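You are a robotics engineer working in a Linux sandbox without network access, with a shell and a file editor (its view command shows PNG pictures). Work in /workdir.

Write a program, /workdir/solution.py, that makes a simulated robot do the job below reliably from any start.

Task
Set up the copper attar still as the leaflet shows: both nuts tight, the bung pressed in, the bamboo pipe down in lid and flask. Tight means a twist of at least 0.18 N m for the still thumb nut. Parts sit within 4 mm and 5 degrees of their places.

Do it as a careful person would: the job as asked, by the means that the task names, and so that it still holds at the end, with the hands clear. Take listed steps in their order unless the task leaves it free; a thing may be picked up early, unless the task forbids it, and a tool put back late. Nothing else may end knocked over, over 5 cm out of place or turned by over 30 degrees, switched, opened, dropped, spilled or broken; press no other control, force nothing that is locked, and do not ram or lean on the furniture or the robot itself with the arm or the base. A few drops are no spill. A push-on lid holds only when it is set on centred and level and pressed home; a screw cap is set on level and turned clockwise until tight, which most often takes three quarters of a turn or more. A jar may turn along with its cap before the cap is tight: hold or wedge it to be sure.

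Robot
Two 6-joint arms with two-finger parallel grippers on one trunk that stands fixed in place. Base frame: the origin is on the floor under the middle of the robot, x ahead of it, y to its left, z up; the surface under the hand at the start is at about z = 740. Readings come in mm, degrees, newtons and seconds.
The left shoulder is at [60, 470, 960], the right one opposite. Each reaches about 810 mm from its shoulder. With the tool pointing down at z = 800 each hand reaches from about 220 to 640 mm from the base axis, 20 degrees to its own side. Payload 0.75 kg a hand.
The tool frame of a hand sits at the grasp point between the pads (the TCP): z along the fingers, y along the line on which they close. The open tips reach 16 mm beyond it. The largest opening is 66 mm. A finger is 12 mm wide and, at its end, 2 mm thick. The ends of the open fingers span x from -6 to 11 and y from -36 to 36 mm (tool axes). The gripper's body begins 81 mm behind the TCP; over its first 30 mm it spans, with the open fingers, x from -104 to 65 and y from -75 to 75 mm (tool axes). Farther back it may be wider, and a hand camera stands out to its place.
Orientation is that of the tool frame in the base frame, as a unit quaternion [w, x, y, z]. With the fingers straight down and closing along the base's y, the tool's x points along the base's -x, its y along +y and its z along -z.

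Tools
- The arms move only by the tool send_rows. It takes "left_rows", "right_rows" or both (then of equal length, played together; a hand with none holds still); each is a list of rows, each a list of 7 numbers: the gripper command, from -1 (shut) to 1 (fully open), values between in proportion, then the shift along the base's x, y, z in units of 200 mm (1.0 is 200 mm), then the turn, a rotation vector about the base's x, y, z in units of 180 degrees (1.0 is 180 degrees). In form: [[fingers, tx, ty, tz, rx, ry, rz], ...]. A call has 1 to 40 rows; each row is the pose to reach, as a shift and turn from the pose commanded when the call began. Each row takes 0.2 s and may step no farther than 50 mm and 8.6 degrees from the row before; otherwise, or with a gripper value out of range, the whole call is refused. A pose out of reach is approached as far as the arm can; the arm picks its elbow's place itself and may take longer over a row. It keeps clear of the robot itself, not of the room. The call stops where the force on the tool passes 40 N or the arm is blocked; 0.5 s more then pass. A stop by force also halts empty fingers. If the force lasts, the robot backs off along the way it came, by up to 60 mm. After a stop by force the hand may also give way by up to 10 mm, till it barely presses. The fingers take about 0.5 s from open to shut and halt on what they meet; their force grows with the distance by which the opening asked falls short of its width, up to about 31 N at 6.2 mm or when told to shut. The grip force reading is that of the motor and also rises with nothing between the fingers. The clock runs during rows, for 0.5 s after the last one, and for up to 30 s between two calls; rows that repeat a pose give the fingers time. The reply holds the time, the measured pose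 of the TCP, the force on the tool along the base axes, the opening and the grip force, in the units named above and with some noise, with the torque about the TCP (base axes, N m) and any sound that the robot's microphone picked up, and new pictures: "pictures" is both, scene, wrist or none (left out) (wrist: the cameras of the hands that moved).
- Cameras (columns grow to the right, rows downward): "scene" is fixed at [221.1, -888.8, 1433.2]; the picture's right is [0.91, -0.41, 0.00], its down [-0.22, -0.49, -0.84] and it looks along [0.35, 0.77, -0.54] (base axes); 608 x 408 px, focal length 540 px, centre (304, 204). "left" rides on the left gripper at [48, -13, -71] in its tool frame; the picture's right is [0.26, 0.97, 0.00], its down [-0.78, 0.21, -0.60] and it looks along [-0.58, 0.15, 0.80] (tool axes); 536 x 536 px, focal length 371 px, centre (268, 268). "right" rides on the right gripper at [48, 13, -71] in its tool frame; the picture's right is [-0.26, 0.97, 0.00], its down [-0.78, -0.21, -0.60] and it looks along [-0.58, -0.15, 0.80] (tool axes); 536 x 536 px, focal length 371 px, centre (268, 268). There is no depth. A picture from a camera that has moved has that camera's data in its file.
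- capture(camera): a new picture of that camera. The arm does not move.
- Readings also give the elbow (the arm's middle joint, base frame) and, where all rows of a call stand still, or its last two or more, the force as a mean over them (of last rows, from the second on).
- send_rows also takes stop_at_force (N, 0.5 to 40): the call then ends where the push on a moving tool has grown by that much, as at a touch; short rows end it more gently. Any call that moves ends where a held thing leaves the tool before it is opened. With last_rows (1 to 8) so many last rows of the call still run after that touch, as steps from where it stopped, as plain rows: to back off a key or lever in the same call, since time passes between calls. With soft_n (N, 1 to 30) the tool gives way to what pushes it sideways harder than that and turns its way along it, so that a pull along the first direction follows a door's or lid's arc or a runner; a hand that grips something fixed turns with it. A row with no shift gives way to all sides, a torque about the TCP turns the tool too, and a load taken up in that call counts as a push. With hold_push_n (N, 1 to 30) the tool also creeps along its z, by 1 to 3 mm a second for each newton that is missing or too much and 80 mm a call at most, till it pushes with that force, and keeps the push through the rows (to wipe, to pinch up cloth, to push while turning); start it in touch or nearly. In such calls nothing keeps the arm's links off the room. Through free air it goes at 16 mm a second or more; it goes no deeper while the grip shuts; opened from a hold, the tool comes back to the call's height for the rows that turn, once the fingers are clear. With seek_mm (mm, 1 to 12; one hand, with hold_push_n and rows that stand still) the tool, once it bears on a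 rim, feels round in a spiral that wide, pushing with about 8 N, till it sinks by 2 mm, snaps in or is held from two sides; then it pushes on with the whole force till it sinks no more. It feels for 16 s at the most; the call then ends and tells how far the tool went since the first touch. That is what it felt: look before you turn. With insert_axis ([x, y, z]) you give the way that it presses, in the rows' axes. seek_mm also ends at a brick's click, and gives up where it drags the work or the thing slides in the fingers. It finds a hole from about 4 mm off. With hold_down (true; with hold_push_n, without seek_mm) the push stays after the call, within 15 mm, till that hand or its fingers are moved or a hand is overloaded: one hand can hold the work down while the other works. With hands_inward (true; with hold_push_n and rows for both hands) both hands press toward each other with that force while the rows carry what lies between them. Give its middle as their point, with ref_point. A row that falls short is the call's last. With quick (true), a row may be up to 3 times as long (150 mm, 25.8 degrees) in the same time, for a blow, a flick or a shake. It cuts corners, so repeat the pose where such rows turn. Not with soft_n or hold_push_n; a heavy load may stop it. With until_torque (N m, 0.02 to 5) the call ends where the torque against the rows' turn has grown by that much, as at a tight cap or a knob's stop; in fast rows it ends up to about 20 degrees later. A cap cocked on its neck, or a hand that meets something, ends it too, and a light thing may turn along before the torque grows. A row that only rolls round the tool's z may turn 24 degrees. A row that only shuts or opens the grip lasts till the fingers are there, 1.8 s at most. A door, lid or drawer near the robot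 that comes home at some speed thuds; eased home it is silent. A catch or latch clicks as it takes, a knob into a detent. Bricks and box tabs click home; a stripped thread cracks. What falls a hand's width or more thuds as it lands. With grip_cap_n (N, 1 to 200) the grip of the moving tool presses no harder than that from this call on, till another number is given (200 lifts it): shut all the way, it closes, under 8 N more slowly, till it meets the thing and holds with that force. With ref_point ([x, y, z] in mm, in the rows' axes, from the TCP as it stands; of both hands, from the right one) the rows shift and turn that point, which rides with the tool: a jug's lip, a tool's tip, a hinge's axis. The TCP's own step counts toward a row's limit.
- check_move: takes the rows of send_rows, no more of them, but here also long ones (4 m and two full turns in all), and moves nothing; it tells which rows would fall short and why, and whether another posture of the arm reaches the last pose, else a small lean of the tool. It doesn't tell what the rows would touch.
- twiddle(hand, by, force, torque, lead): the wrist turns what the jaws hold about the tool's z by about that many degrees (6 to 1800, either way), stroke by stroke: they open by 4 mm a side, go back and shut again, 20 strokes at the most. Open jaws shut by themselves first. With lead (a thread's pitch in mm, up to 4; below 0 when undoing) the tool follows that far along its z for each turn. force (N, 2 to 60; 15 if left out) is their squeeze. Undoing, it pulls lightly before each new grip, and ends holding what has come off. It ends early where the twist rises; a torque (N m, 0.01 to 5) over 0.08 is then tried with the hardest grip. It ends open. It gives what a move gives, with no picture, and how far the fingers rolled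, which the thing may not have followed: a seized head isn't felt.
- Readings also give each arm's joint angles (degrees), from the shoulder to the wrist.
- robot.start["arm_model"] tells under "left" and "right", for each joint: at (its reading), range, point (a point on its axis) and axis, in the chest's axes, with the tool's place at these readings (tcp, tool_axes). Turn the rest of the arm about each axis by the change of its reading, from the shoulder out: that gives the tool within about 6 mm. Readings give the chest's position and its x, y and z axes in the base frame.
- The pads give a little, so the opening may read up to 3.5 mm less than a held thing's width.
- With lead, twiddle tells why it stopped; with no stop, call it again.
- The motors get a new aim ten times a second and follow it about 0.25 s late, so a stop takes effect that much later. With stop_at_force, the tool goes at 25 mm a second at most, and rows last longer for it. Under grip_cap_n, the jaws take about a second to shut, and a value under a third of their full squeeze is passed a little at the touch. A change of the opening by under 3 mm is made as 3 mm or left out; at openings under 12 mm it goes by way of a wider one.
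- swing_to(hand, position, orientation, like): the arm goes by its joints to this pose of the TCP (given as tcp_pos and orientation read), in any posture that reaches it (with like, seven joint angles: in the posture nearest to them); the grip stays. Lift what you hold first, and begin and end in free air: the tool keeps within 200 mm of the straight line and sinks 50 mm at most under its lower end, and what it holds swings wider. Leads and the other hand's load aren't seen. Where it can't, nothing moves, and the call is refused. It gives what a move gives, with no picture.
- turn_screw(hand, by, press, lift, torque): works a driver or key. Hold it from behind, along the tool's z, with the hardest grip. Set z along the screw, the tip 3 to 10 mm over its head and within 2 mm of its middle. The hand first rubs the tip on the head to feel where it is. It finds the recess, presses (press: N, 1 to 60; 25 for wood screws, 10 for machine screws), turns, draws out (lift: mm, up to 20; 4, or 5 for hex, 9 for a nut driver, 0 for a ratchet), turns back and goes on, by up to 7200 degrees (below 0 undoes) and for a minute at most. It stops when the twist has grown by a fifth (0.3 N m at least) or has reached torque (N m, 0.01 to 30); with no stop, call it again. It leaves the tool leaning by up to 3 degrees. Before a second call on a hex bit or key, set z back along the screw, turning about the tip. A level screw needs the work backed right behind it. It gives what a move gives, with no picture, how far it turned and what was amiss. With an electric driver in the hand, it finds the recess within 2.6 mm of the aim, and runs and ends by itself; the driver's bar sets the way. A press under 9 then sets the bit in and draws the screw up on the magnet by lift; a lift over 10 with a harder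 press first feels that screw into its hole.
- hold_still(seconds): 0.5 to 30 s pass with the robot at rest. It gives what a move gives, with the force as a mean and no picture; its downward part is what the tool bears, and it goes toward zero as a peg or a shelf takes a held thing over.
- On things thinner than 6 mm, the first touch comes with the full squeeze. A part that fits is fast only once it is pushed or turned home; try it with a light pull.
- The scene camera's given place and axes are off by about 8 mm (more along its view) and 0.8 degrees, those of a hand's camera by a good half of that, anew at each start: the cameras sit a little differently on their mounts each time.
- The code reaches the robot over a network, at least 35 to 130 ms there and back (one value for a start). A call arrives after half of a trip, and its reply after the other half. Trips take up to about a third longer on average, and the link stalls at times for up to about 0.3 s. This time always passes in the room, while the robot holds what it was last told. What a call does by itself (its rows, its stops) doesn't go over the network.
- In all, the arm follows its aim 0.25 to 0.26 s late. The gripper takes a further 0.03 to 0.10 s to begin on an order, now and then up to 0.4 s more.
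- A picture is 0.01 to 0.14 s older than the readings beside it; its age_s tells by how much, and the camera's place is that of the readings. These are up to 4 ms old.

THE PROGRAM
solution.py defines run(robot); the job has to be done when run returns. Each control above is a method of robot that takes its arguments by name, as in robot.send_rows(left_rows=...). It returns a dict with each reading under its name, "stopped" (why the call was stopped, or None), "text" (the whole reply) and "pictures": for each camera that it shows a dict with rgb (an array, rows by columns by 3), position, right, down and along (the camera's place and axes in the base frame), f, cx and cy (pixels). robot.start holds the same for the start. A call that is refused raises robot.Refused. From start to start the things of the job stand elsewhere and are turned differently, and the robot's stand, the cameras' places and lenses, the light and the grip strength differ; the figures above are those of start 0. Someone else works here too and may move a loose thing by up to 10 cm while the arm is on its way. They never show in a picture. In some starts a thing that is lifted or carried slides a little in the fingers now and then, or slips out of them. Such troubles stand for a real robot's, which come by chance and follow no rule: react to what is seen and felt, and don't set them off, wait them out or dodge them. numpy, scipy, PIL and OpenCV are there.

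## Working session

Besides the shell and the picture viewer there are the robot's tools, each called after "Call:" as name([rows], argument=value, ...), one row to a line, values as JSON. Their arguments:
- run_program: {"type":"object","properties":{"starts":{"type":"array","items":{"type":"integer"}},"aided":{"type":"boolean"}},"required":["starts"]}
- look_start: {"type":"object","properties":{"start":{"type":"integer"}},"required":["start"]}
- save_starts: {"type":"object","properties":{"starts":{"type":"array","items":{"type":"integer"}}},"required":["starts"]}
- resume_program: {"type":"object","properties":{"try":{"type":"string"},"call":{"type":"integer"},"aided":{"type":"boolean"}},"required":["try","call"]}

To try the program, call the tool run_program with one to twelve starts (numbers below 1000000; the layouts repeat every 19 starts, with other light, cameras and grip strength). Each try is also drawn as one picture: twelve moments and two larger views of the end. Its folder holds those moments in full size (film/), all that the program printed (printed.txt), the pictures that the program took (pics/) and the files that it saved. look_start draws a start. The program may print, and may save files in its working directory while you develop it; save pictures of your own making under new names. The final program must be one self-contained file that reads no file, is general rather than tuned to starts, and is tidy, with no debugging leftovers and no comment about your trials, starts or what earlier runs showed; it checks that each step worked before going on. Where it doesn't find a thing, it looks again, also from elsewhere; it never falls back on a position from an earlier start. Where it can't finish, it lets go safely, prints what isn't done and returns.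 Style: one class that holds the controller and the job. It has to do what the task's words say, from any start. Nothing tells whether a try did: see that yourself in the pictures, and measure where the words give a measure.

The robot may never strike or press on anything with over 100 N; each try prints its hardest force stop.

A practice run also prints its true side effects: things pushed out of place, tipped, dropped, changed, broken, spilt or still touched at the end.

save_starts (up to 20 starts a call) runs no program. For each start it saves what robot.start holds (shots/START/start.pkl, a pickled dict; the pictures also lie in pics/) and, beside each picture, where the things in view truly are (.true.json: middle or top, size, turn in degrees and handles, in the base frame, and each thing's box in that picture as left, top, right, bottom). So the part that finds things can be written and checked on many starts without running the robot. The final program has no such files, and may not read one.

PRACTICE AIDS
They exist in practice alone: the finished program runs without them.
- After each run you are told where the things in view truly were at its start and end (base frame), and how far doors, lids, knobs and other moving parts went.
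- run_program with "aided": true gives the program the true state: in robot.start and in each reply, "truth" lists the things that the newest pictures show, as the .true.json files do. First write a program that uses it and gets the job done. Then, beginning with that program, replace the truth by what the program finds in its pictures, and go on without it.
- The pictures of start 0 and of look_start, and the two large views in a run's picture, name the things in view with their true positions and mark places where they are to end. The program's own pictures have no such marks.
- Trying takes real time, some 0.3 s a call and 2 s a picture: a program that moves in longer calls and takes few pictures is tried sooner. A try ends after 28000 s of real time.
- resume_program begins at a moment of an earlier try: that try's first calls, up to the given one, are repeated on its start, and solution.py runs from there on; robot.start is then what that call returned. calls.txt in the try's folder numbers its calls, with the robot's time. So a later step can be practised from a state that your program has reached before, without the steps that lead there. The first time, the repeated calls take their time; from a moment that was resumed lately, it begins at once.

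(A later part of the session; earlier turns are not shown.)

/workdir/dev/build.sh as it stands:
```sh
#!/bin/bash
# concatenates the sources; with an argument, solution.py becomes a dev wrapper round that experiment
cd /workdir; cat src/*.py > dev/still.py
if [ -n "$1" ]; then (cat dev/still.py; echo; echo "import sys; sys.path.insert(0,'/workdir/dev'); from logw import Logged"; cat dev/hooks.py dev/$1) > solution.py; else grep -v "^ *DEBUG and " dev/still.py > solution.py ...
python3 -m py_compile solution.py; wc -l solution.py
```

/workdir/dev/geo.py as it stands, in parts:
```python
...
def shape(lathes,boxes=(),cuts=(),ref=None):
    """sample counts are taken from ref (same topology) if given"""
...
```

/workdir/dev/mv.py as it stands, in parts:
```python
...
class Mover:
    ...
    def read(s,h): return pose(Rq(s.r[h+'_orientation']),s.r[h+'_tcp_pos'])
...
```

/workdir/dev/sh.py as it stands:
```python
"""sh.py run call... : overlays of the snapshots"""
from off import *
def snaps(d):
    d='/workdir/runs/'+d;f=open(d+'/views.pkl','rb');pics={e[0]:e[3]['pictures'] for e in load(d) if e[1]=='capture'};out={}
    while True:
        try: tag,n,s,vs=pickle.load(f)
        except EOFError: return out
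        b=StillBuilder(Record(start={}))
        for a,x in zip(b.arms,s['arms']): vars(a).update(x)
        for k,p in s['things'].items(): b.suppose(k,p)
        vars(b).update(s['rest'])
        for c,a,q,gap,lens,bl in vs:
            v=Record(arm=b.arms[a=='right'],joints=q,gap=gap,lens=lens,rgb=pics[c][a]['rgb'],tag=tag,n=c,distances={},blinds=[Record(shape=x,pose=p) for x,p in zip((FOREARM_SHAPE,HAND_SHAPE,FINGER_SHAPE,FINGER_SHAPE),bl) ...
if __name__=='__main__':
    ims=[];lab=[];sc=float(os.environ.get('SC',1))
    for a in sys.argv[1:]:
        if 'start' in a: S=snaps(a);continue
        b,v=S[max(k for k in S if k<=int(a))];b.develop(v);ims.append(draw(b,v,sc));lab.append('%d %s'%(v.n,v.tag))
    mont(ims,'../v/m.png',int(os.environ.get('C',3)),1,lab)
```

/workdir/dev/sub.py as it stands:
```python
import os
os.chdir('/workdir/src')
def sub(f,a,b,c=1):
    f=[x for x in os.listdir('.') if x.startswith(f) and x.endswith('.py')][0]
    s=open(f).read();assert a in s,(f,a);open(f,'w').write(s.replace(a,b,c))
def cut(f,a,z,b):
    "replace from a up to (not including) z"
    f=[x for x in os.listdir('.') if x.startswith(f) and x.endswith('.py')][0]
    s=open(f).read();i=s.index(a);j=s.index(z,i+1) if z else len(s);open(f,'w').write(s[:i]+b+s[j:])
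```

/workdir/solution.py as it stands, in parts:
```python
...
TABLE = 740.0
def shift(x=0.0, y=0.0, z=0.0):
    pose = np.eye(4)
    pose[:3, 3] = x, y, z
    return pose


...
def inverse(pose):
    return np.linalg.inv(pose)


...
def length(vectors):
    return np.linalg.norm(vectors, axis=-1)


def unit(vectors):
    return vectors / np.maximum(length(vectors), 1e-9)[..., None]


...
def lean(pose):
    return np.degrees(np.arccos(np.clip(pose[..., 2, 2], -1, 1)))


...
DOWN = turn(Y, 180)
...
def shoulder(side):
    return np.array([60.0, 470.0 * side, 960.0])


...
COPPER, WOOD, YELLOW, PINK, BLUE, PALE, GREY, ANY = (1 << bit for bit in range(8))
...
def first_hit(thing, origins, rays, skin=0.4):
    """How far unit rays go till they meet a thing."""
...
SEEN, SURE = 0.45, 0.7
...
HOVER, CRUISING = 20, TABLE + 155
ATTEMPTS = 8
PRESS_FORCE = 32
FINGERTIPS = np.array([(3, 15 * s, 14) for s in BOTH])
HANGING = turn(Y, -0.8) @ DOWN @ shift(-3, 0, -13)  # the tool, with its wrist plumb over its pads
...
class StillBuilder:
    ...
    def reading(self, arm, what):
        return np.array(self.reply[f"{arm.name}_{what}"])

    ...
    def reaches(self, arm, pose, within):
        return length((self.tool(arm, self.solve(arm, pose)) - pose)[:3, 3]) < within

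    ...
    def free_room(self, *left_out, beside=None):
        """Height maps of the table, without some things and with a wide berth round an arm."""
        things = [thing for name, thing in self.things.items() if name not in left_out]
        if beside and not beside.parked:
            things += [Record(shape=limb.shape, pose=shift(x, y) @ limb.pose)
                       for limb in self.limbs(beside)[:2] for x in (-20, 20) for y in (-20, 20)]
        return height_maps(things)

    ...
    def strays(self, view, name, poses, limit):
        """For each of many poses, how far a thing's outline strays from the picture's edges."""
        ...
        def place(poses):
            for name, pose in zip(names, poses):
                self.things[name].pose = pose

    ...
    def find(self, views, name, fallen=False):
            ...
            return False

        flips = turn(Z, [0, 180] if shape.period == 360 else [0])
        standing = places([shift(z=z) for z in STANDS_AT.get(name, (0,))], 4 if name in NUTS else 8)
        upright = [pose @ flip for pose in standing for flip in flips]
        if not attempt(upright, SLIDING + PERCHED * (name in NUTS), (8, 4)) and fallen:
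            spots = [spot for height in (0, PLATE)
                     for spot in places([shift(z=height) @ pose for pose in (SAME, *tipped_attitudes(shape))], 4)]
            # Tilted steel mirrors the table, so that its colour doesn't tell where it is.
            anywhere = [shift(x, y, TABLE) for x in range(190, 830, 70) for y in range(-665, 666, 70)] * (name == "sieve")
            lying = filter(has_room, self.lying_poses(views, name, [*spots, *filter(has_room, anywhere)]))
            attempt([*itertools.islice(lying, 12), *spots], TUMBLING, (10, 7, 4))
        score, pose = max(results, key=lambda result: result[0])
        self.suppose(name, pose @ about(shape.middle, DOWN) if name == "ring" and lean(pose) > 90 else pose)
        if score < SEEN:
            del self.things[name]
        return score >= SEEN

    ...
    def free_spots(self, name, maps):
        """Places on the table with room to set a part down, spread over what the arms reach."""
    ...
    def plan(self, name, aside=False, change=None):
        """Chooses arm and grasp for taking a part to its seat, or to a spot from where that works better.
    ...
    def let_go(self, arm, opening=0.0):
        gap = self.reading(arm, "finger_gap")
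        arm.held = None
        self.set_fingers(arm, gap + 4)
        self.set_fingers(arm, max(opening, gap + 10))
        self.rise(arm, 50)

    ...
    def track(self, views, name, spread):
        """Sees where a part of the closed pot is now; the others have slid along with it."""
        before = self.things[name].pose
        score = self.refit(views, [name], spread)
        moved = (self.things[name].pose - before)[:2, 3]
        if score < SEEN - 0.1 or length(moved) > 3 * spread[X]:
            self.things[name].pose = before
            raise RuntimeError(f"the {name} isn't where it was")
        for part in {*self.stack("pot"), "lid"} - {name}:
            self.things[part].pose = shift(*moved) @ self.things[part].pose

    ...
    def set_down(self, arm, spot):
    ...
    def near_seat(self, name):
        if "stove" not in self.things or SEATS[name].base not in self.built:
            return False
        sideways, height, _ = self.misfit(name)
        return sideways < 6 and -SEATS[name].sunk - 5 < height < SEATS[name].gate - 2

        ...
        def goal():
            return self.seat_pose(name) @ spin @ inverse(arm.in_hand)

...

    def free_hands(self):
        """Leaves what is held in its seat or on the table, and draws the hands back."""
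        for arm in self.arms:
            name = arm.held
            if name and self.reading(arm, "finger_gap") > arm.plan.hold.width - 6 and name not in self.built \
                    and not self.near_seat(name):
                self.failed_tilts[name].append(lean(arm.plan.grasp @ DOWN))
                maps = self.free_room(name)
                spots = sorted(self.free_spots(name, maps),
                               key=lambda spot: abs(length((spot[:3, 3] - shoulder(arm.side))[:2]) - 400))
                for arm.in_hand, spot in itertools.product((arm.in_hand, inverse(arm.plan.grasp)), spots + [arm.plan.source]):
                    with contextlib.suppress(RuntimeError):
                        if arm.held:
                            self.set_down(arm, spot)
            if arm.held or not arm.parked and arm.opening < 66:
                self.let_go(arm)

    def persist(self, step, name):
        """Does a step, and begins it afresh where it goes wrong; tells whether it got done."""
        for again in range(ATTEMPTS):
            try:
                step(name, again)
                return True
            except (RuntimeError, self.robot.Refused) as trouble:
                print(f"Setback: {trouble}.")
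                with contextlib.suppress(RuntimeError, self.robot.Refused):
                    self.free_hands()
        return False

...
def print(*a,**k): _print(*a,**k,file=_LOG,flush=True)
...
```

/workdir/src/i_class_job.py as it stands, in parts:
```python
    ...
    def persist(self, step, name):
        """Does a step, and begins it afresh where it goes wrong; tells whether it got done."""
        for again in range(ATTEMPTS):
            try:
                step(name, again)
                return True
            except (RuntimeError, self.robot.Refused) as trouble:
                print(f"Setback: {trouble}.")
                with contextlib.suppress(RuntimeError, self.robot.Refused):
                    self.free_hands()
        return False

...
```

```bash
cd /workdir; cat src/a_math.py; sed -n 1,73p src/b_parts.py; sed -n '110,$p' src/b_parts.py
```

```text
"""Sets up the copper attar still with two arms and their hand cameras.

Lengths are in mm and angles in degrees; a pose is a 4x4 matrix in the base frame.
The arms first calibrate themselves on the parts that they see. Each part is then
found by its outline, gripped, measured in the fingers, set in its place and checked.
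"""
import contextlib
import itertools
from types import SimpleNamespace as Record

import cv2
import numpy as np
from scipy.optimize import least_squares
from scipy.spatial.distance import cdist
from scipy.spatial.transform import Rotation

# ---------------------------------------------------------------- poses

X, Y, Z = 0, 1, 2
SAME = np.eye(4)
UP = np.array([0.0, 0.0, 1.0])
PLUMB = np.array([1e-4, 1e-4, -1.0])  # a hair off, so that no ray runs along a wall
TABLE = 740.0


def shift(x=0.0, y=0.0, z=0.0):
    pose = np.eye(4)
    pose[:3, 3] = x, y, z
    return pose


def turn(axis, degrees):
    """A turn about a coordinate axis; an array of angles gives an array of poses."""
    angle = np.radians(degrees)
    pose = np.tile(SAME, np.shape(angle) + (1, 1))
    i, j = (axis + 1) % 3, (axis + 2) % 3
    pose[..., i, i] = pose[..., j, j] = np.cos(angle)
    pose[..., j, i] = np.sin(angle)
    pose[..., i, j] = -np.sin(angle)
    return pose


def motion(six):
    """The pose for a shift and a rotation vector."""
    pose = shift(*six[:3])
    pose[:3, :3] = cv2.Rodrigues(np.radians(six[3:]))[0]
    return pose


def about(point, move):
    """The same move, with its turn made round a point."""
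    return shift(*point) @ move @ shift(*np.negative(point))


def rotation_vector(pose):
    return Rotation.from_matrix(pose[..., :3, :3]).as_rotvec(degrees=True)


def difference(goal, start):
    """The shift and rotation vector, in base axes, that lead from start to goal."""
    return np.r_[goal[:3, 3] - start[:3, 3], rotation_vector(goal @ inverse(start))]


def partway(start, goal, share):
    return about(start[:3, 3], motion(share * difference(goal, start))) @ start


def inverse(pose):
    return np.linalg.inv(pose)


def apply(pose, points):
    return np.asarray(points, float) @ pose[:3, :3].T + pose[:3, 3]


def length(vectors):
    return np.linalg.norm(vectors, axis=-1)


def unit(vectors):
    return vectors / np.maximum(length(vectors), 1e-9)[..., None]


def steps_between(first, last):
    return np.linspace(first, last, abs(last - first) + 1).round().astype(int)


def lean(pose):
    return np.degrees(np.arccos(np.clip(pose[..., 2, 2], -1, 1)))


def heading(pose):
    return np.degrees(np.arctan2(pose[1, 0] - pose[0, 1], pose[0, 0] + pose[1, 1]))


def facing_like(pose, other):
    """A pose, turned end for end if it then faces more as the other one does."""
    return pose @ turn(Z, 180 * round(heading(inverse(pose) @ other) / 180))


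# ---------------------------------------------------------------- the arms

DOWN = turn(Y, 180)
JOINT_AXES = (Z, Y, Y, Z, Y, Z)
UPPER_ARM, ELBOW_OFFSET, FOREARM, HAND = 300.0, 60.0, 300.0, 199.7
LINKS = (SAME, shift(ELBOW_OFFSET, 0, UPPER_ARM), shift(z=FOREARM), SAME, shift(z=HAND), SAME)
JOINT_LOW = np.array([-170, -100, 27, -165, 14, -170])
JOINT_HIGH = np.array([170, 69, 172, 165, 123, 170])
JOINT_STIFFNESS = np.array([750, 4600, 3960, 1360, 650, 180.0])  # N mm a degree
MOST_TRIM = np.array([4, 3, 4, 5, 5, 5])
# How far the readings may be off: the joints' zeros, the arm's foot, the fingers on the wrist.
ARM_ERROR_SPREAD = np.array([1, 1, 1, 3, 3, 3, 4, 4, 1.5, 0.6, 0.6, 0.1, 0.4, 0.3, 0.5, 0.1, 0.2, 0.1])


def shoulder(side):
    return np.array([60.0, 470.0 * side, 960.0])


def joint_frames(side, joints):
    """The frames of the six joints, then that of the tool."""
    frames = [shift(*shoulder(side))]
    for axis, angle, link in zip(JOINT_AXES, joints, LINKS):
        frames.append(frames[-1] @ turn(axis, angle) @ link)
    return frames


def tool_pose(side, joints):
    return joint_frames(side, joints)[-1]


def frame_screws(frame):
    """The motions, as seen at the base's origin, for a mm along and a degree round a frame's axes."""
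    axes = frame[:3, :3].T
    return np.vstack([np.c_[axes, 0 * axes], np.radians(np.c_[np.cross(frame[:3, 3], axes), axes])])


def joint_screws(side, joints):
    frames = zip(joint_frames(side, joints), JOINT_AXES)
    return np.array([frame_screws(frame)[3 + axis] for frame, axis in frames])


def joint_angles(side, pose, least_elbow=0.0):
    """Elbow-up joint angles for tool poses; beyond reach, the arm falls short along its own length."""
    wrist = pose[..., :3, 3] - HAND * pose[..., :3, 2] - shoulder(side)
    upper = np.hypot(UPPER_ARM, ELBOW_OFFSET)
    kink = np.arctan2(ELBOW_OFFSET, UPPER_ARM)
    cosine = (length(wrist) ** 2 - upper ** 2 - FOREARM ** 2) / (2 * upper * FOREARM)
    bend = np.maximum(np.arccos(np.clip(cosine, -1, 1)), np.radians(least_elbow) - kink)
    pitch = np.arctan2(length(wrist[..., :2]), wrist[..., 2]) - kink
    pitch = pitch - np.arctan2(FOREARM * np.sin(bend), upper + FOREARM * np.cos(bend))
    arm = np.degrees([np.arctan2(wrist[..., 1], wrist[..., 0]), pitch, bend + kink])
    rest = turn(Y, -arm[1] - arm[2]) @ turn(Z, -arm[0]) @ pose
    twist = np.degrees(np.arctan2(rest[..., 1, 2], rest[..., 0, 2]))
    roll = np.degrees(np.arctan2(rest[..., 2, 1], -rest[..., 2, 0]))
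    return np.stack([*arm, twist, lean(rest), roll], axis=-1)


def servo_lag(joints):
    """How far each joint sags under the arm's weight, and how far friction holds it back."""
    lever = np.sin(np.radians([joints[1] + 11.3, joints[1] + joints[2], sum(joints[[1, 2, 4]])]))
    sag = np.array([0, lever @ (0.93, 1.08, 0.42) - 0.5, 0.63, 0, 0.3 * lever[2], 0])
    return sag, np.array([0.25, 0.44 + 0.46 * lever[0], min(0.5, joints[2] / 130), 0.15, 0.15, 0.4])


def reach_pose(side, swing, radius, height, tilt, yaw):
    """A tool pose in the arm's own terms: swung inward, tilted outward, turned about itself."""
    base = shift(*shoulder(side)[:2]) @ turn(Z, -side * swing) @ shift(radius, 0, height)
    return base @ turn(Y, -tilt) @ turn(Z, side * yaw) @ DOWN


# ---------------------------------------------------------------- the parts

COPPER, WOOD, YELLOW, PINK, BLUE, PALE, GREY, ANY = (1 << bit for bit in range(8))
UNSEEN, STEEL = 0, PALE | GREY
EDGE_STEP = 1.5
THIN = 4.0


def spaced(extent):
    """Fractions that put points along an edge of this extent."""
    count = max(1, int(extent / EDGE_STEP))
    return (np.arange(count)[:, None] + 0.5) / count


def edge_rows(points, tangent, face_a, face_b):
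    return np.stack(np.broadcast_arrays(points, tangent, face_a, face_b), axis=1)


def turned(colour, profile, at=SAME):
    """A body of revolution; its (r, z) profile runs out along the bottom and up the outside."""
    starts = np.array(profile, float)
    ends = np.roll(starts, -1, axis=0)
    along, extent = unit(ends - starts), length(ends - starts)
    faces = np.c_[along[:, 1], -along[:, 0]]
    edges, flanks = [], []
    for i, (radius, height) in enumerate(starts):
        under_thin_plate = faces[i - 1, 1] < -0.9 and faces[i, 0] > 0.99 and extent[i] < THIN
        if radius > 0 and not under_thin_plate:
            angle = 2 * np.pi * spaced(2 * np.pi * radius)
            out = np.c_[np.cos(angle), np.sin(angle), 0 * angle]
            sides = (out * face[0] + UP * face[1] for face in faces[[i - 1, i]])
            edges.append(edge_rows(out * radius + UP * height, np.cross(UP, out), *sides))
        if faces[i, 0] > 0.05:
            points = starts[i] + spaced(extent[i]) * (ends[i] - starts[i])
            flanks += [np.r_[point, faces[i]] for point in points]
    walls = [(a, b) for a, b in zip(starts, ends) if a[0] + b[0] > 0]
    return Record(colour=colour, at=at, edges=np.vstack(edges), flanks=np.array(flanks), walls=walls)


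def tube(colour, inner, outer, bottom, top, at=SAME):
    return turned(colour, [(inner, bottom), (outer, bottom), (outer, top), (inner, top)], at)


def block(colour, x, y, z, at=SAME):
    bounds, axes, edges = np.sort(np.array([x, y, z], float)), np.eye(3), []
    size = bounds[:, 1] - bounds[:, 0]
    for axis, i, j in itertools.product(range(3), (0, 1), (0, 1)):
        u, v = (axis + 1) % 3, (axis + 2) % 3
        points = bounds[:, 0] + size * (spaced(size[axis]) * axes[axis] + i * axes[u] + j * axes[v])
        if size[Z] >= THIN or points[0, Z] > bounds[Z, 1] - 0.01:
            edges.append(edge_rows(points, axes[axis], axes[u] * (2 * i - 1), axes[v] * (2 * j - 1)))
    return Record(colour=colour, at=at, edges=np.vstack(edges), walls=None, bounds=bounds)


def solid(period, *pieces):
    """A part made of pieces; it looks the same after a turn by period (0: any turn)."""
    edges = np.vstack([p.edges @ p.at[:3, :3].T + np.outer([1, 0, 0, 0], p.at[:3, 3]) for p in pieces])
    colours = np.concatenate([np.full(len(p.edges), p.colour, np.uint8) for p in pieces])
    points = edges[:, 0]
    middle = (points.min(axis=0) + points.max(axis=0)) / 2
    return Record(period=period, pieces=pieces, edges=edges, colours=colours, points=points,
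                  sharp=(edges[:, 2] * edges[:, 3]).sum(axis=1) < 0.65,
                  middle=middle, radius=length(points - middle).max())


def cane(start, end, cut_off=False):
    """A length of bamboo between two (x, z) points, with round ends unless its start is cut off."""
    run = np.subtract(end, start)
    cap = np.array([(0, -8), (4, -6.9), (6.9, -4), (8, 0)])
    profile = np.vstack([[(0, 0), (8, 0)] if cut_off else cap, cap[::-1] * (1, -1) + (0, length(run))])
    return turned(YELLOW, profile, shift(start[0], 0, start[1]) @ turn(Y, np.degrees(np.arctan2(*run))))


        360, cane((-LEG_X, 56), (-LEG_X, 98), True), cane((-LEG_X, 98), (-77.5, 106.1)),
        cane((-77.5, 106.1), (80, 77)), cane((80, 77), (LEG_X, 68)), cane((LEG_X, 0), (LEG_X, 68), True)),
    sieve=solid(
        0, tube(UNSEEN, 0, 30, 0, 18), tube(STEEL, 0, 42.2, 18, 20.3),
        turned(STEEL, [(0, 20.3), (4.8, 20.3), (4.8, 85), (2.3, 91), (0, 91)])),
    holder=solid(
        180, block(WOOD, (-50, 50), (-22, 22), (0, 12)),
        *(tube(ANY, 0, 2, 12, 20, shift(28 * s)) for s in BOTH)),
    burner=solid(
        0, turned(YELLOW, [(0, 0), (21.5, 0), (22, 16.6), (8.8, 20.8), (8.8, 29.5), (0, 29.5)]),
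        tube(ANY, 0, 3.1, 29.5, 34)),
    bung=solid(0, turned(WOOD, [(8.8, 0), (10.8, 0), (11.4, 12), (17, 12), (17, 24), (10.6, 24), (8.8, 21.3)])),
    nut=solid(0, turned(YELLOW, [(2.9, 0), (6.2, 0), (6.2, 6.6), (12.4, 6.6), (12.4, 16), (2.9, 16)])))


def shape_of(name):
    return SHAPES[name.split()[0]]


def resting(shape, attitude):
    """The pose in which a part with this attitude touches a level surface, with its middle over the origin."""
    return shift(*-apply(attitude, shape.middle)[:2], -apply(attitude, shape.points)[:, Z].min()) @ attitude


def tipped_attitudes(shape):
    """The ways in which a part can lie on the table when it doesn't stand upright."""
    hull = cv2.convexHull(shape.points[:, 1:].astype(np.float32))
    corners = cv2.approxPolyDP(hull, shape.radius / 20, True)[:, 0]
    attitudes = []
    for side in np.roll(corners, -1, axis=0) - corners:
        angle = np.degrees(np.arctan2(side[1], side[0])) % 360
        if length(side) > 0.6 * shape.radius and 20 < angle < (340 if shape.period == 360 else 190):
            headings = turn(Z, [0] if shape.period == 360 else [0, 180] if shape.period else np.arange(0, 360, 15))
            attitudes += list(headings @ resting(shape, turn(X, -angle)))
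    return attitudes


def wall_distances(walls, origin, ray):
    """For each wall of a turned piece, how far the rays go till they cross it (nan: never)."""
    rr, ro, oo = ((a[:, :2] * b[:, :2]).sum(axis=1) for a, b in ((ray, ray), (ray, origin), (origin, origin)))
    for (r0, z0), (r1, z1) in walls:
        if z0 == z1:
            way = (z0 - origin[:, Z]) / ray[:, Z]
            square = oo + 2 * way * ro + way * way * rr
            yield np.where((square - r0 * r0) * (square - r1 * r1) < 0, way, np.nan)
            continue
        slope = (r1 - r0) / (z1 - z0)
        radius, growth = r0 + slope * (origin[:, Z] - z0), slope * ray[:, Z]
        a, b, c = rr - growth ** 2, ro - radius * growth, oo - radius ** 2
        root = np.sqrt(b * b - a * c)
        for way in ((-b - root) / a, (-b + root) / a):
            height = origin[:, Z] + way * ray[:, Z]
            yield np.where((height - z0) * (height - z1) < 0, way, np.nan)


def first_hit(thing, origins, rays, skin=0.4):
    """How far unit rays go till they meet a thing."""
    ways = np.full(len(origins), np.inf)
    to_middle = apply(thing.pose, thing.shape.middle) - origins
    ahead = np.maximum((to_middle * rays).sum(axis=1), 0)
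    near = np.flatnonzero(length(to_middle) ** 2 - ahead ** 2 < thing.shape.radius ** 2)
    for piece in thing.shape.pieces if len(near) else ():
        frame = thing.pose @ piece.at
        origin, ray = (origins[near] - frame[:3, 3]) @ frame[:3, :3], rays[near] @ frame[:3, :3]
        with np.errstate(all="ignore"):
            if piece.walls:
                hits = np.array(list(wall_distances(piece.walls, origin, ray)))
            else:
                slabs = (piece.bounds.T[:, None] - origin) / ray
                hits = np.array([slabs.min(axis=0).max(axis=1), slabs.max(axis=0).min(axis=1)])
                hits[:, ~(hits[0] < hits[1])] = np.nan
            ways[near] = np.minimum(ways[near], np.where(hits > skin, hits, np.inf).min(axis=0))
    return ways


def outline(shape, eye):
    """The edges that show from an eye: points, tangents, outward directions, colours, silhouette flags."""
    points, tangents, face_a, face_b = shape.edges.transpose(1, 0, 2)
    front_a, front_b = ((face * (eye - points)).sum(axis=1) > 0 for face in (face_a, face_b))
    rim = front_a != front_b
    keep = (rim | (shape.sharp & front_a)) & (shape.colours != UNSEEN)
    found = [(points[keep], tangents[keep], (face_a + face_b)[keep], shape.colours[keep], rim[keep])]
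    for piece, side in itertools.product(shape.pieces, BOTH):
        if not piece.walls or piece.colour == UNSEEN:
            continue
        local = apply(inverse(piece.at), eye)
        r, z, out_r, out_z = piece.flanks.T
        cosine = (r + out_z * (z - local[Z]) / out_r) / max(length(local[:2]), 1e-6)
        keep = abs(cosine) < 0.97
        angle = np.arctan2(local[Y], local[X]) + side * np.arccos(np.clip(cosine, -1, 1))
        radial = np.c_[np.cos(angle), np.sin(angle)]
        at, along, out = (np.c_[radial * a[:, None], b][keep] @ piece.at[:3, :3].T
                          for a, b in ((r, z), (-out_z, out_r), (out_r, out_z)))
        found.append((at + piece.at[:3, 3], along, out,
                      np.full(len(at), piece.colour, np.uint8), np.ones(len(at), bool)))
    return [np.concatenate(column) for column in zip(*found)]
```

```bash
cd /workdir; cat src/c_pictures.py src/d_room.py
```

```text
# ---------------------------------------------------------------- pictures

# Cross-sections of a finger: z, then its extent in x and, from the pad outward, in y.
FINGER = ((16, -2, 8, 0, 2), (-20, -14.7, 15.4, 3.5, 17.7), (-34, -19.6, 23, 4.9, 27), (-50, -24, 23, 6.5, 32))
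FINGER_EDGES = (((7.93, 1.96, 16), (0.206, 0.435, -1), np.arange(2, 30, 1.0)),
                ((-1.92, 0, 16), (-0.352, 0.098, -1), np.arange(2, 48, 1.5)),
                ((-1.92, 0, 16), (1, 0, 0), np.arange(1.5, 9, 1.0)))
# The map of the table on which things are searched for.
VOTE_CELL, VOTE_PAD = 4.0, 70
VOTE_CORNER, VOTE_CELLS = np.array([140.0, -720.0]), (200, 360)


def camera_pose(picture):
    pose = shift(*picture["position"])
    axes = np.c_[picture["right"], picture["down"], picture["along"]]
    pose[:3, :3] = Rotation.from_matrix(axes).as_matrix()
    return pose


def project(lens, points):
    return points[..., :2] / np.maximum(points[..., 2:], 1) * lens[0] + lens[1:]


def edge_normals(lens, points, tangents):
    along = unit(project(lens, points + 0.1 * tangents) - project(lens, points))
    return np.c_[-along[:, 1], along[:, 0]]


def sample(image, pixels, mode=cv2.INTER_NEAREST):
    return cv2.remap(image, pixels.astype(np.float32), None, mode)


def table_grey(samples):
    """The table's colour under a camera's cast, from samples of which most show it."""
    tints = unit(samples.astype(float))
    grey = np.median(samples, axis=0)
    for _ in range(3):
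        apart = length(tints - unit(grey))
        grey = np.median(samples[apart <= np.median(apart)], axis=0)
    return grey


def colour_flags(rgb, grey):
    """The colour names that fit each pixel, with the table's grey as the reference."""
    balanced = (rgb / grey).astype(np.float32)
    balanced = np.where(rgb > 247, balanced.max(axis=2, keepdims=True), balanced)  # overexposed channels
    hue, saturation, value = cv2.split(cv2.cvtColor(cv2.GaussianBlur(balanced, (0, 0), 0.8), cv2.COLOR_RGB2HSV))
    flags = np.full(hue.shape, ANY, np.uint8)
    for flag, low, high, least in ((COPPER, 4, 28, 0.35), (WOOD, 24, 38, 0.28), (YELLOW, 35, 62, 0.28),
                                   (PINK, -45, 4, 0.25), (BLUE, 190, 240, 0.35)):
        flags[((hue - low) % 360 < high - low) & (saturation > least) & (value > 0.22)] |= flag
    flags[(saturation < 0.22) & (value > 1.25)] |= PALE
    flags[(saturation < 0.22) & (value <= 1.25)] |= GREY
    flags[(rgb[..., 0] > 247) & (rgb[..., 1] > 235)] |= YELLOW  # brass glints white
    return flags


def with_reflections(colours):
    """Brass and steel take on the colour of the copper and clay beside them; copper mirrors anything at its rim."""
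    return np.select([colours == COPPER, colours & (YELLOW | PALE) > 0], [colours | ANY, colours | WOOD | COPPER], colours)


def telling(colours):
    """Those of the colours that stand out from the table."""
    return colours - (colours & GREY)


def edge_distances(view, colours):
    """For eight directions, how far each pixel is from an edge that faces that way beside these colours."""
    dx, dy = (cv2.Sobel(view.image, cv2.CV_32F, *order) for order in ((1, 0), (0, 1)))
    edges = cv2.Canny(dx.astype(np.int16), dy.astype(np.int16), 14, 28, L2gradient=True) > 0
    edges &= cv2.dilate(view.flags & with_reflections(colours), np.ones((5, 5), np.uint8)) > 0
    doubled = np.arctan2(2 * (dx * dy).sum(axis=2), (dx * dx - dy * dy).sum(axis=2))
    return np.array([cv2.distanceTransform(np.uint8(~edges | (np.cos(doubled - k * np.pi / 4) < 0.75)), cv2.DIST_L2, 3)
                     for k in range(8)])


def find_edges(image, pixels, normals, reach, least, flags=None, colours=None):
    """Along each normal, the offset of the likeliest edge, and whether there is one."""
    steps = np.arange(-reach - 3, reach + 3.01, 0.5)
    lines = pixels[:, None] + normals[:, None] * steps[:, None]
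    aside = 1.5 * np.c_[normals[:, 1], -normals[:, 0]][:, None]
    profile = sum(sample(image, lines + k * aside, cv2.INTER_LINEAR) for k in (-1, 0, 1)) / 3
    slope = length(profile[:, 6:-4] - profile[:, 4:-6])
    before, here, after, steps = slope[:, :-2], slope[:, 1:-1], slope[:, 2:], steps[6:-6]
    peak = (here >= before) & (here > after) & (here > least)
    if flags is not None:
        tinted = (sample(flags, lines) & with_reflections(colours)[:, None]) > 0
        peak &= tinted[:, 2:-10] | tinted[:, 10:-2]
    score = peak * np.minimum(here, 40) ** 0.7 * np.exp(-0.5 * (steps / (0.55 * reach)) ** 2)
    best = np.arange(len(score)), score.argmax(axis=1)
    between = (before - after)[best] / np.minimum((before - 2 * here + after)[best], -1e-6)
    return np.where(peak[best], steps[best[1]] + between / 4, 0), peak[best]


def contrast(inside, outside, colours):
    """+1 where a colour ends at an outline, -1 where it begins, 0 where that can't be seen."""
    known = (inside > 0) & (outside > 0)
    return (((inside & colours) > 0).astype(np.int8) - ((outside & colours) > 0)) * known


def best_shift(flags, seen, reach):
    """The shift in the picture that lays a silhouette on its colours, and how well it lies."""
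    use = np.flatnonzero(seen.rim & (seen.colours != ANY))
    if len(use) < 8:
        return np.zeros(2), 0.0
    use = use[::1 + len(use) // 70]
    steps = np.linspace(-reach, reach, 1 + 2 * min(int(reach), 18))
    shifts = np.stack(np.meshgrid(steps, steps), axis=-1).reshape(-1, 2)
    pixels, score = seen.pixels[use, None] + shifts, 0
    for width in (2, 3 + reach / 15):
        across = width * seen.normals[use, None]
        sides = sample(flags, pixels - across), sample(flags, pixels + across)
        score = score + contrast(*sides, telling(seen.colours[use, None])).mean(axis=0) / 2
    return shifts[score.argmax()], score.max()


def colour_layer(views, cameras, colour, height):
    """A padded map of a level plane: in what share of the pictures each spot shows a colour."""
    corner = VOTE_CORNER - VOTE_CELL * VOTE_PAD
    plane = np.array([[0, VOTE_CELL, corner[X]], [VOTE_CELL, 0, corner[Y]], [0, 0, height], [0, 0, 1]])
    rows, columns = np.add(VOTE_CELLS, 2 * VOTE_PAD)
    votes, voters = np.zeros((2, rows, columns), np.uint8)
    for view, camera in zip(views, cameras):
        focal, across, down = view.lens
        warp = np.array([[focal, 0, across], [0, focal, down], [0, 0, 1]]) @ camera[:3] @ plane
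        flags = cv2.warpPerspective(view.flags, warp, (columns, rows), flags=cv2.WARP_INVERSE_MAP)
        flags *= warp[2, 0] * np.arange(columns) > -warp[2, 1] * np.arange(rows)[:, None] - warp[2, 2]
        votes += (flags & colour) > 0
        voters += flags > 0
    return votes / (voters + np.float32(0.7))


def plan_marks(shape, pose):
    """Along a thing's silhouette from above: colour, height, and the map cells just in and outside."""
    points, _, outward, colours, rim = outline(shape, apply(inverse(pose), UP * 5000))
    points, outward = apply(pose, points), unit((outward @ pose[:3, :3].T)[:, :2])
    use = np.flatnonzero(rim & (colours != ANY))
    use = use[::1 + len(use) // 150]
    beside = np.c_[points[use, :2] + 3 * outward[use], np.full(len(use), -50)]
    upward = np.broadcast_to(-PLUMB, beside.shape)
    coloured = Record(**{**vars(shape), "pieces": [piece for piece in shape.pieces if piece.colour != ANY]})
    use = use[np.isinf(first_hit(Record(shape=coloured, pose=pose), beside, upward))]
    inside, outside = (np.round((points[use, :2] + way * outward[use]) / VOTE_CELL).astype(int) + VOTE_PAD
                       for way in (-3, 6))
    return list(zip(telling(colours[use]), np.round(points[use, Z] / 8) * 8, inside, outside))


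def robust_step(slopes, offsets, weights, state, tolerance):
    """A least-squares step that ignores stray offsets and keeps the state near zero."""
    step = np.zeros(len(state))
    for width in (4 * tolerance, 2 * tolerance, tolerance, tolerance):
        weighted = slopes.T * (weights / (1 + ((offsets - slopes @ step) / width) ** 2))
        step = np.linalg.solve(weighted @ slopes + np.eye(len(state)), weighted @ offsets - state)
    return step


def finger_mask(mount, view):
    mask = np.zeros(view.rgb.shape[:2], np.uint8)
    for side, sections in itertools.product(BOTH, zip(FINGER, FINGER[1:])):
        corners = [(x, side * (y + view.gap / 2), z) for z, x0, x1, y0, y1 in sections
                   for x in (x0, x1) for y in (y0, y1)]
        pixels = project(view.lens, apply(inverse(mount), corners))
        cv2.fillConvexPoly(mask, cv2.convexHull(pixels.round().astype(np.int32)), 1)
    return cv2.dilate(mask, np.ones((11, 11), np.uint8)) > 0


def fit_mount(views, nominal):
    """Where a camera sits on its hand, from the fingers' edges; also the share of edges that fit."""
    lens, error = views[0].lens, np.zeros(6)

    def from_tool(six):
        return inverse(nominal @ motion(six))

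    def misfit(six, points, targets, normals):
        across = ((project(lens, apply(from_tool(six), points)) - targets) * normals).sum(axis=1)
        return np.r_[across, six[:3] / 4, six[3:] / 0.4]

    for reach in (70, 40, 20, 10, 5, 3):
        matches, tried = [], 0
        for view in views:
            image = np.maximum(view.rgb, 60 if reach > 3 else 0).astype(np.float32)
            image = np.pad(cv2.GaussianBlur(image, (0, 0), 0.7), ((80, 80), (80, 80), (0, 0)), "edge")
            for side, (start, along, steps) in itertools.product(BOTH, FINGER_EDGES):
                points = (start + np.outer(steps, along) + (0, view.gap / 2, 0)) * (1, side, 1)
                local = apply(from_tool(error), points)
                pixels, normals = project(lens, local), edge_normals(lens, local, local[1] - local[0])
                offsets, found = find_edges(image, pixels + 80, normals, reach, 25)
                inside = (pixels > 2).all(axis=1) & (pixels < len(view.rgb) - 3).all(axis=1)
                matches.append([a[found & inside] for a in (points, pixels + normals * offsets[:, None], normals)])
                tried += inside.sum()
        matches = [np.vstack(column) for column in zip(*matches)]
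        result = least_squares(misfit, error, loss="soft_l1", f_scale=max(0.5, reach / 8), args=matches)
        error = result.x
    return nominal @ motion(error), (abs(result.fun[:-6]) < 0.7).sum() / tried


# ---------------------------------------------------------------- free room

CELL = 2.0
MAP_CORNER, MAP_CELLS = np.array([-100.0, -900.0]), np.array([560, 900])
MARGINS = (0, 2, 4, 6, 10, 16)
STAND_EDGE = np.array([178, 0, 836])


def box_points(x, y, z, step):
    """Points all over a box's surface."""
    ticks = [np.linspace(low, high, 2 + int((high - low) / step)) for low, high in (x, y, z)]
    grid = np.stack(np.meshgrid(*ticks, indexing="ij"), axis=-1)
    surface = np.ones(grid.shape[:3], bool)
    surface[1:-1, 1:-1, 1:-1] = False
    return grid[surface]


def body_blocks(side):
    """The gripper's rail, housing, bracket, wrist and camera, in the tool frame."""
    boxes = (((-24, 16), (-75, 75), (-111, -80)), ((-36, 30), (-52, 52), (-111, -83)),
             ((-95, -35), (-42, 42), (-140, -89)), ((-106, -95), (-42, 42), (-140, -100)),
             ((-42, 42), (-42, 42), (-240, -111)))
    lens = turn(Z, -15 * side) @ shift(49.7, 0, -71) @ turn(Y, -37)
    return [*(block(UNSEEN, *box) for box in boxes), block(UNSEEN, (-8, 8), (-8, 8), (-20, -3), lens)]


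def body_points(side):
    return np.vstack([apply(piece.at, box_points(*piece.bounds, 12)) for piece in body_blocks(side)])


HAND_SHAPE = solid(360, *body_blocks(1), body_blocks(-1)[-1])
FOREARM_SHAPE = solid(0, tube(UNSEEN, 0, 55, -FOREARM, 30))
FINGER_SHAPE = solid(360, *(block(UNSEEN, (-4 - 0.35 * back, 9 + 0.22 * back), (0.1 * back, 5 + 0.45 * back),
                                  (16 - back, 8 - back)) for back in range(0, 80, 8)))


def finger_points(gap):
    points = []
    for z in range(16, -72, -3):
        x0, x1, y0, y1 = (np.interp(-z, *np.array([(-s[0], s[k]) for s in FINGER]).T) for k in (1, 2, 3, 4))
        points += itertools.product(np.linspace(x0, x1, 4), np.linspace(y0, y1, 3) + gap / 2, [z])
    return np.vstack([points, np.multiply(points, (1, -1, 1))])


def map_cells(points):
    cells = np.clip(((points[..., :2] - MAP_CORNER) / CELL + 0.5).astype(int), 0, MAP_CELLS - 1)
    return cells[..., 0], cells[..., 1]


def height_maps(things):
    """The height of everything on the table, widened by each of the margins."""
    heights = np.full(MAP_CELLS, TABLE, np.float32)
    heights[:map_cells(STAND_EDGE)[X]] = STAND_EDGE[Z]
    for side in BOTH:
        cv2.circle(heights, [int(c) for c in map_cells(shoulder(side))[::-1]], int(85 / CELL), TABLE + 160, -1)
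    for thing in things:
        points = apply(thing.pose, thing.shape.points)
        ticks = [CELL * np.arange(points[:, k].min() // CELL, points[:, k].max() / CELL) for k in (X, Y)]
        tops = np.stack(np.meshgrid(*ticks, TABLE + 500), axis=-1).reshape(-1, 3)
        tops[:, Z] -= first_hit(thing, tops, np.broadcast_to(PLUMB, tops.shape))
        points = np.vstack([points, tops])
        np.maximum.at(heights, map_cells(points), points[:, Z])
    kernels = (cv2.getStructuringElement(cv2.MORPH_ELLIPSE, (2 * int(m / CELL) + 1,) * 2) for m in MARGINS)
    return [cv2.dilate(heights, kernel) for kernel in kernels]


def distance_from(things):
    """A map of how far each spot is from what is surely table: all that lies between the things on it."""
    points = np.vstack([apply(thing.pose, thing.shape.points) for thing in things])
    hull = cv2.convexHull(np.stack(map_cells(points)[::-1], axis=-1).astype(np.int32))
    return CELL * cv2.distanceTransform(cv2.fillConvexPoly(np.ones(MAP_CELLS, np.uint8), hull, 0), cv2.DIST_L2, 5)


def carried(poses, points):
    """Points of the tool frame at each of several tool poses."""
    return points @ poses[:, :3, :3].transpose(0, 2, 1) + poses[:, None, :3, 3]


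def clearance(maps, clouds, upward=True):
    """For each cloud of points, the widest margin that it keeps (-2: it grazes something; -4: it hits it)."""
    cells = map_cells(clouds)
    kept = np.where((clouds[..., Z] > maps[0][cells] - 3).all(axis=1), -2, -4)
    for margin, heights in zip(MARGINS, maps):
        kept[(clouds[..., Z] > heights[cells] + margin * upward).all(axis=1)] = margin
    return kept


def forearm_points(poses, joints):
    """Points along the underside of the forearm, for each pose."""
    frames = turn(Z, joints[:, 0]) @ turn(Y, joints[:, 1] + joints[:, 2])
    frames[:, :3, 3] = poses[:, :3, 3] - HAND * poses[:, :3, 2]
    return carried(frames, np.array([(35, y, -z) for y in (-30, -10, 10, 30) for z in range(40, 300, 20)]))


def joint_room(joints):
    """How far the joints stay from the nearest of their limits."""
    return np.minimum(joints - JOINT_LOW, JOINT_HIGH - joints).min(axis=-1)
```

```bash
cd /workdir/dev; python3 - <<'E'
from sub import *
sub('h',"if score < SEEN - 0.1 or length(moved) > 3 * spread[X]:","if score < SEEN + 0.1 or length(moved) > 3 * spread[X]:")
sub('e',"ATTEMPTS = 8\n","ATTEMPTS = 8\nTROUBLES = (RuntimeError, ValueError, LookupError)  # a check that fails, or a fit with nothing to go on\n")
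import re
p='/workdir/src/i_class_job.py';t=open(p).read()
t=t.replace("(RuntimeError, self.robot.Refused)","(*TROUBLES, self.robot.Refused)");open(p,'w').write(t)
E
cd ..; bash dev/build.sh; awk 'length>120{print FILENAME": "FNR": "length}' src/*.py | while read a; do f=${a%%:*}; n=$(echo $a | cut -d: -f2); sed -n "${n}p" $f | grep -v "DEBUG and" | sed "s|^|$a |"; done; grep -n "DEBUG\|robot\.n\b\|open(\|pickle" solution.py; cat > dev/unused.py <<'E'
import ast,re,collections
src=open('/workdir/solution.py').read();t=ast.parse(src)
loads=collections.Counter(n.id for n in ast.walk(t) if isinstance(n,ast.Name) and isinstance(n.ctx,ast.Load))
attrs=collections.Counter(n.attr for n in ast.walk(t) if isinstance(n,ast.Attribute) and isinstance(n.ctx,ast.Load))
for n in t.body:
    if isinstance(n,ast.FunctionDef) and not loads[n.name]: print('func',n.name)
    if isinstance(n,ast.Assign):
        for x in ast.walk(n):
            if isinstance(x,ast.Name) and isinstance(x.ctx,ast.Store) and not loads[x.id]: print('const',x.id)
    if isinstance(n,ast.ClassDef):
        for m in n.body:
            if isinstance(m,ast.FunctionDef) and not attrs[m.name]: print('method',m.name)
for f in ast.walk(t):
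    if isinstance(f,ast.FunctionDef):
        L={x.id for x in ast.walk(f) if isinstance(x,ast.Name) and isinstance(x.ctx,ast.Load)}
        S={x.id for x in ast.walk(f) if isinstance(x,ast.Name) and isinstance(x.ctx,ast.Store)}|{a.arg for a in f.args.args}
        if S-L-{'_','self'}: print('local',f.name,S-L-{'_','self'})
    if isinstance(f,ast.Call) and getattr(f.func,'id','')=='Record':
        for k in f.keywords:
            if k.arg and not attrs[k.arg]: print('field',k.arg)
E
python3 dev/unused.py; grep -n -B3 "^# -----\|^class \|^def run" solution.py | head -80
```

```text
2112 solution.py
src/c_pictures.py: 60: 123     return np.select([colours == COPPER, colours & (YELLOW | PALE) > 0], [colours | ANY, colours | WOOD | COPPER], colours)
src/e_job_data.py: 34: 123     return Record(at=on @ shift(0, rake, tips), width=width, opening=width + 2 * (spare + abs(rake)), cost=cost, rake=rake)
src/g_class_see.py: 308: 121                 costs = sum(self.strays(view, name, poses, shape.radius / 10) for view in showing) + np.zeros(len(poses))
src/g_class_see.py: 357: 122             anywhere = [shift(x, y, TABLE) for x in range(190, 830, 70) for y in range(-665, 666, 70)] * (name == "sieve")
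src/h_class_work.py: 233: 121             return spin is not None and all(self.reaches(arm, shift(z=z) @ goal(), 8) for z in (place.short, place.gate))
src/h_class_work.py: 303: 122         return np.argmin([(first_hit(self.things["lid"], points, unit(sight)) < length(sight)).sum() for sight in sights])
src/i_class_job.py: 137: 126                 for arm.in_hand, spot in itertools.product((arm.in_hand, inverse(arm.plan.grasp)), spots + [arm.plan.source]):
method __init__
local get_ready {'again', 'name'}
local fetch {'again'}
14-from scipy.spatial.distance import cdist
15-from scipy.spatial.transform import Rotation
16-
17:# ---------------------------------------------------------------- poses
--
98-    return pose @ turn(Z, 180 * round(heading(inverse(pose) @ other) / 180))
99-
100-
101:# ---------------------------------------------------------------- the arms
--
168-    return base @ turn(Y, -tilt) @ turn(Z, side * yaw) @ DOWN
169-
170-
171:# ---------------------------------------------------------------- the parts
--
375-    return [np.concatenate(column) for column in zip(*found)]
376-
377-
378:# ---------------------------------------------------------------- pictures
--
572-    return nominal @ motion(error), (abs(result.fun[:-6]) < 0.7).sum() / tried
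573-
574-
575:# ---------------------------------------------------------------- free room
--
671-    return np.minimum(joints - JOINT_LOW, JOINT_HIGH - joints).min(axis=-1)
672-
673-
674:# ---------------------------------------------------------------- the job
--
803-    return np.min([np.roll(costs, k, axis=-1) for k in range(0, len(GRIP_YAWS), step)], axis=0)
804-
805-
806:class StillBuilder:
--
2108-        print(f"Not done: {undone}." if steps else "The still is set up.")
2109-
2110-
2111:def run(robot):
```

```bash
cd /workdir/dev; python3 - <<'E'
from sub import *
sub('c',"""    return np.select([colours == COPPER, colours & (YELLOW | PALE) > 0], [colours | ANY, colours | WOOD | COPPER], colours)
""","""    shiny = colours & (YELLOW | PALE) > 0
    return np.select([colours == COPPER, shiny], [colours | ANY, colours | WOOD | COPPER], colours)
""")
sub('e',"""    return Record(at=on @ shift(0, rake, tips), width=width, opening=width + 2 * (spare + abs(rake)), cost=cost, rake=rake)
""","""    opening = width + 2 * (spare + abs(rake))
    return Record(at=on @ shift(0, rake, tips), width=width, opening=opening, cost=cost, rake=rake)
""")
sub('g',"""                costs = sum(self.strays(view, name, poses, shape.radius / 10) for view in showing) + np.zeros(len(poses))
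""","""                costs = np.zeros(len(poses))
                for view in showing:
                    costs += self.strays(view, name, poses, shape.radius / 10)
""")
sub('g',"""            # Tilted steel mirrors the table, so that its colour doesn't tell where it is.
            anywhere = [shift(x, y, TABLE) for x in range(190, 830, 70) for y in range(-665, 666, 70)] * (name == "sieve")
""","""            anywhere = []
            if name == "sieve":  # tilted steel mirrors the table, so its colour doesn't tell where it is
                anywhere = [shift(x, y, TABLE) for x in range(190, 830, 70) for y in range(-665, 666, 70)]
""")
sub('h',"""            return spin is not None and all(self.reaches(arm, shift(z=z) @ goal(), 8) for z in (place.short, place.gate))
""","""            heights = place.short, place.gate
            return spin is not None and all(self.reaches(arm, shift(z=height) @ goal(), 8) for height in heights)
""")
sub('h',"""        return np.argmin([(first_hit(self.things["lid"], points, unit(sight)) < length(sight)).sum() for sight in sights])
""","""        hidden = [first_hit(self.things["lid"], points, unit(sight)) < length(sight) for sight in sights]
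        return np.sum(hidden, axis=1).argmin()
""")
cut('i','    def free_hands(','    def persist(','''    def put_away(self, arm):
        """Sets the held part down on the handiest free spot, going by how it was seen or else meant to be held."""
        spots = sorted(self.free_spots(arm.held, self.free_room(arm.held)),
                       key=lambda spot: abs(length((spot[:3, 3] - shoulder(arm.side))[:2]) - 400))
        for in_hand, spot in itertools.product((arm.in_hand, inverse(arm.plan.grasp)), spots + [arm.plan.source]):
            if arm.held:
                arm.in_hand = in_hand
                with contextlib.suppress(RuntimeError):
                    self.set_down(arm, spot)

    def free_hands(self):
        """Leaves what is held in its seat or on the table, and draws the hands back."""
        for arm in self.arms:
            name = arm.held
            gripping = name and self.reading(arm, "finger_gap") > arm.plan.hold.width - 6
            if gripping and name not in self.built and not self.near_seat(name):
                self.failed_tilts[name].append(lean(arm.plan.grasp @ DOWN))
                self.put_away(arm)
            if arm.held or not arm.parked and arm.opening < 66:
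                self.let_go(arm)

''')
E
cd ..; bash dev/build.sh; awk 'length>120' solution.py; sed -n '/def persist/,$p' solution.py; cd dev; timeout 500 python3 fake.py | tail -5
```

```text
2123 solution.py
    def persist(self, step, name):
        """Does a step, and begins it afresh where it goes wrong; tells whether it got done."""
        for again in range(ATTEMPTS):
            try:
                step(name, again)
                return True
            except (*TROUBLES, self.robot.Refused) as trouble:
                print(f"Setback: {trouble}.")
                with contextlib.suppress(*TROUBLES, self.robot.Refused):
                    self.free_hands()
        return False

    def run(self):
        after = {NUTS[-1]: [(self.clamp, "lid"), (self.centre, "pot")],
                 "bung": [(self.press_home, "bung"), (self.line_up, "flask")]}
        steps = [(self.get_ready, "parts")]
        for name in SEATS:
            steps += [(self.install, name), *after.get(name, ())]
        while steps and self.persist(*steps[0]):
            del steps[0]
        for arm in self.arms * 2:
            with contextlib.suppress(*TROUBLES, self.robot.Refused):
                self.park(arm)
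        undone = ", ".join(f"{step.__name__.replace('_', ' ')} {name}" for step, name in steps)
        print(f"Not done: {undone}." if steps else "The still is set up.")


def run(robot):
    StillBuilder(robot).run()
install pipe
The still is set up.
nudge tub
nudge lid
924
```

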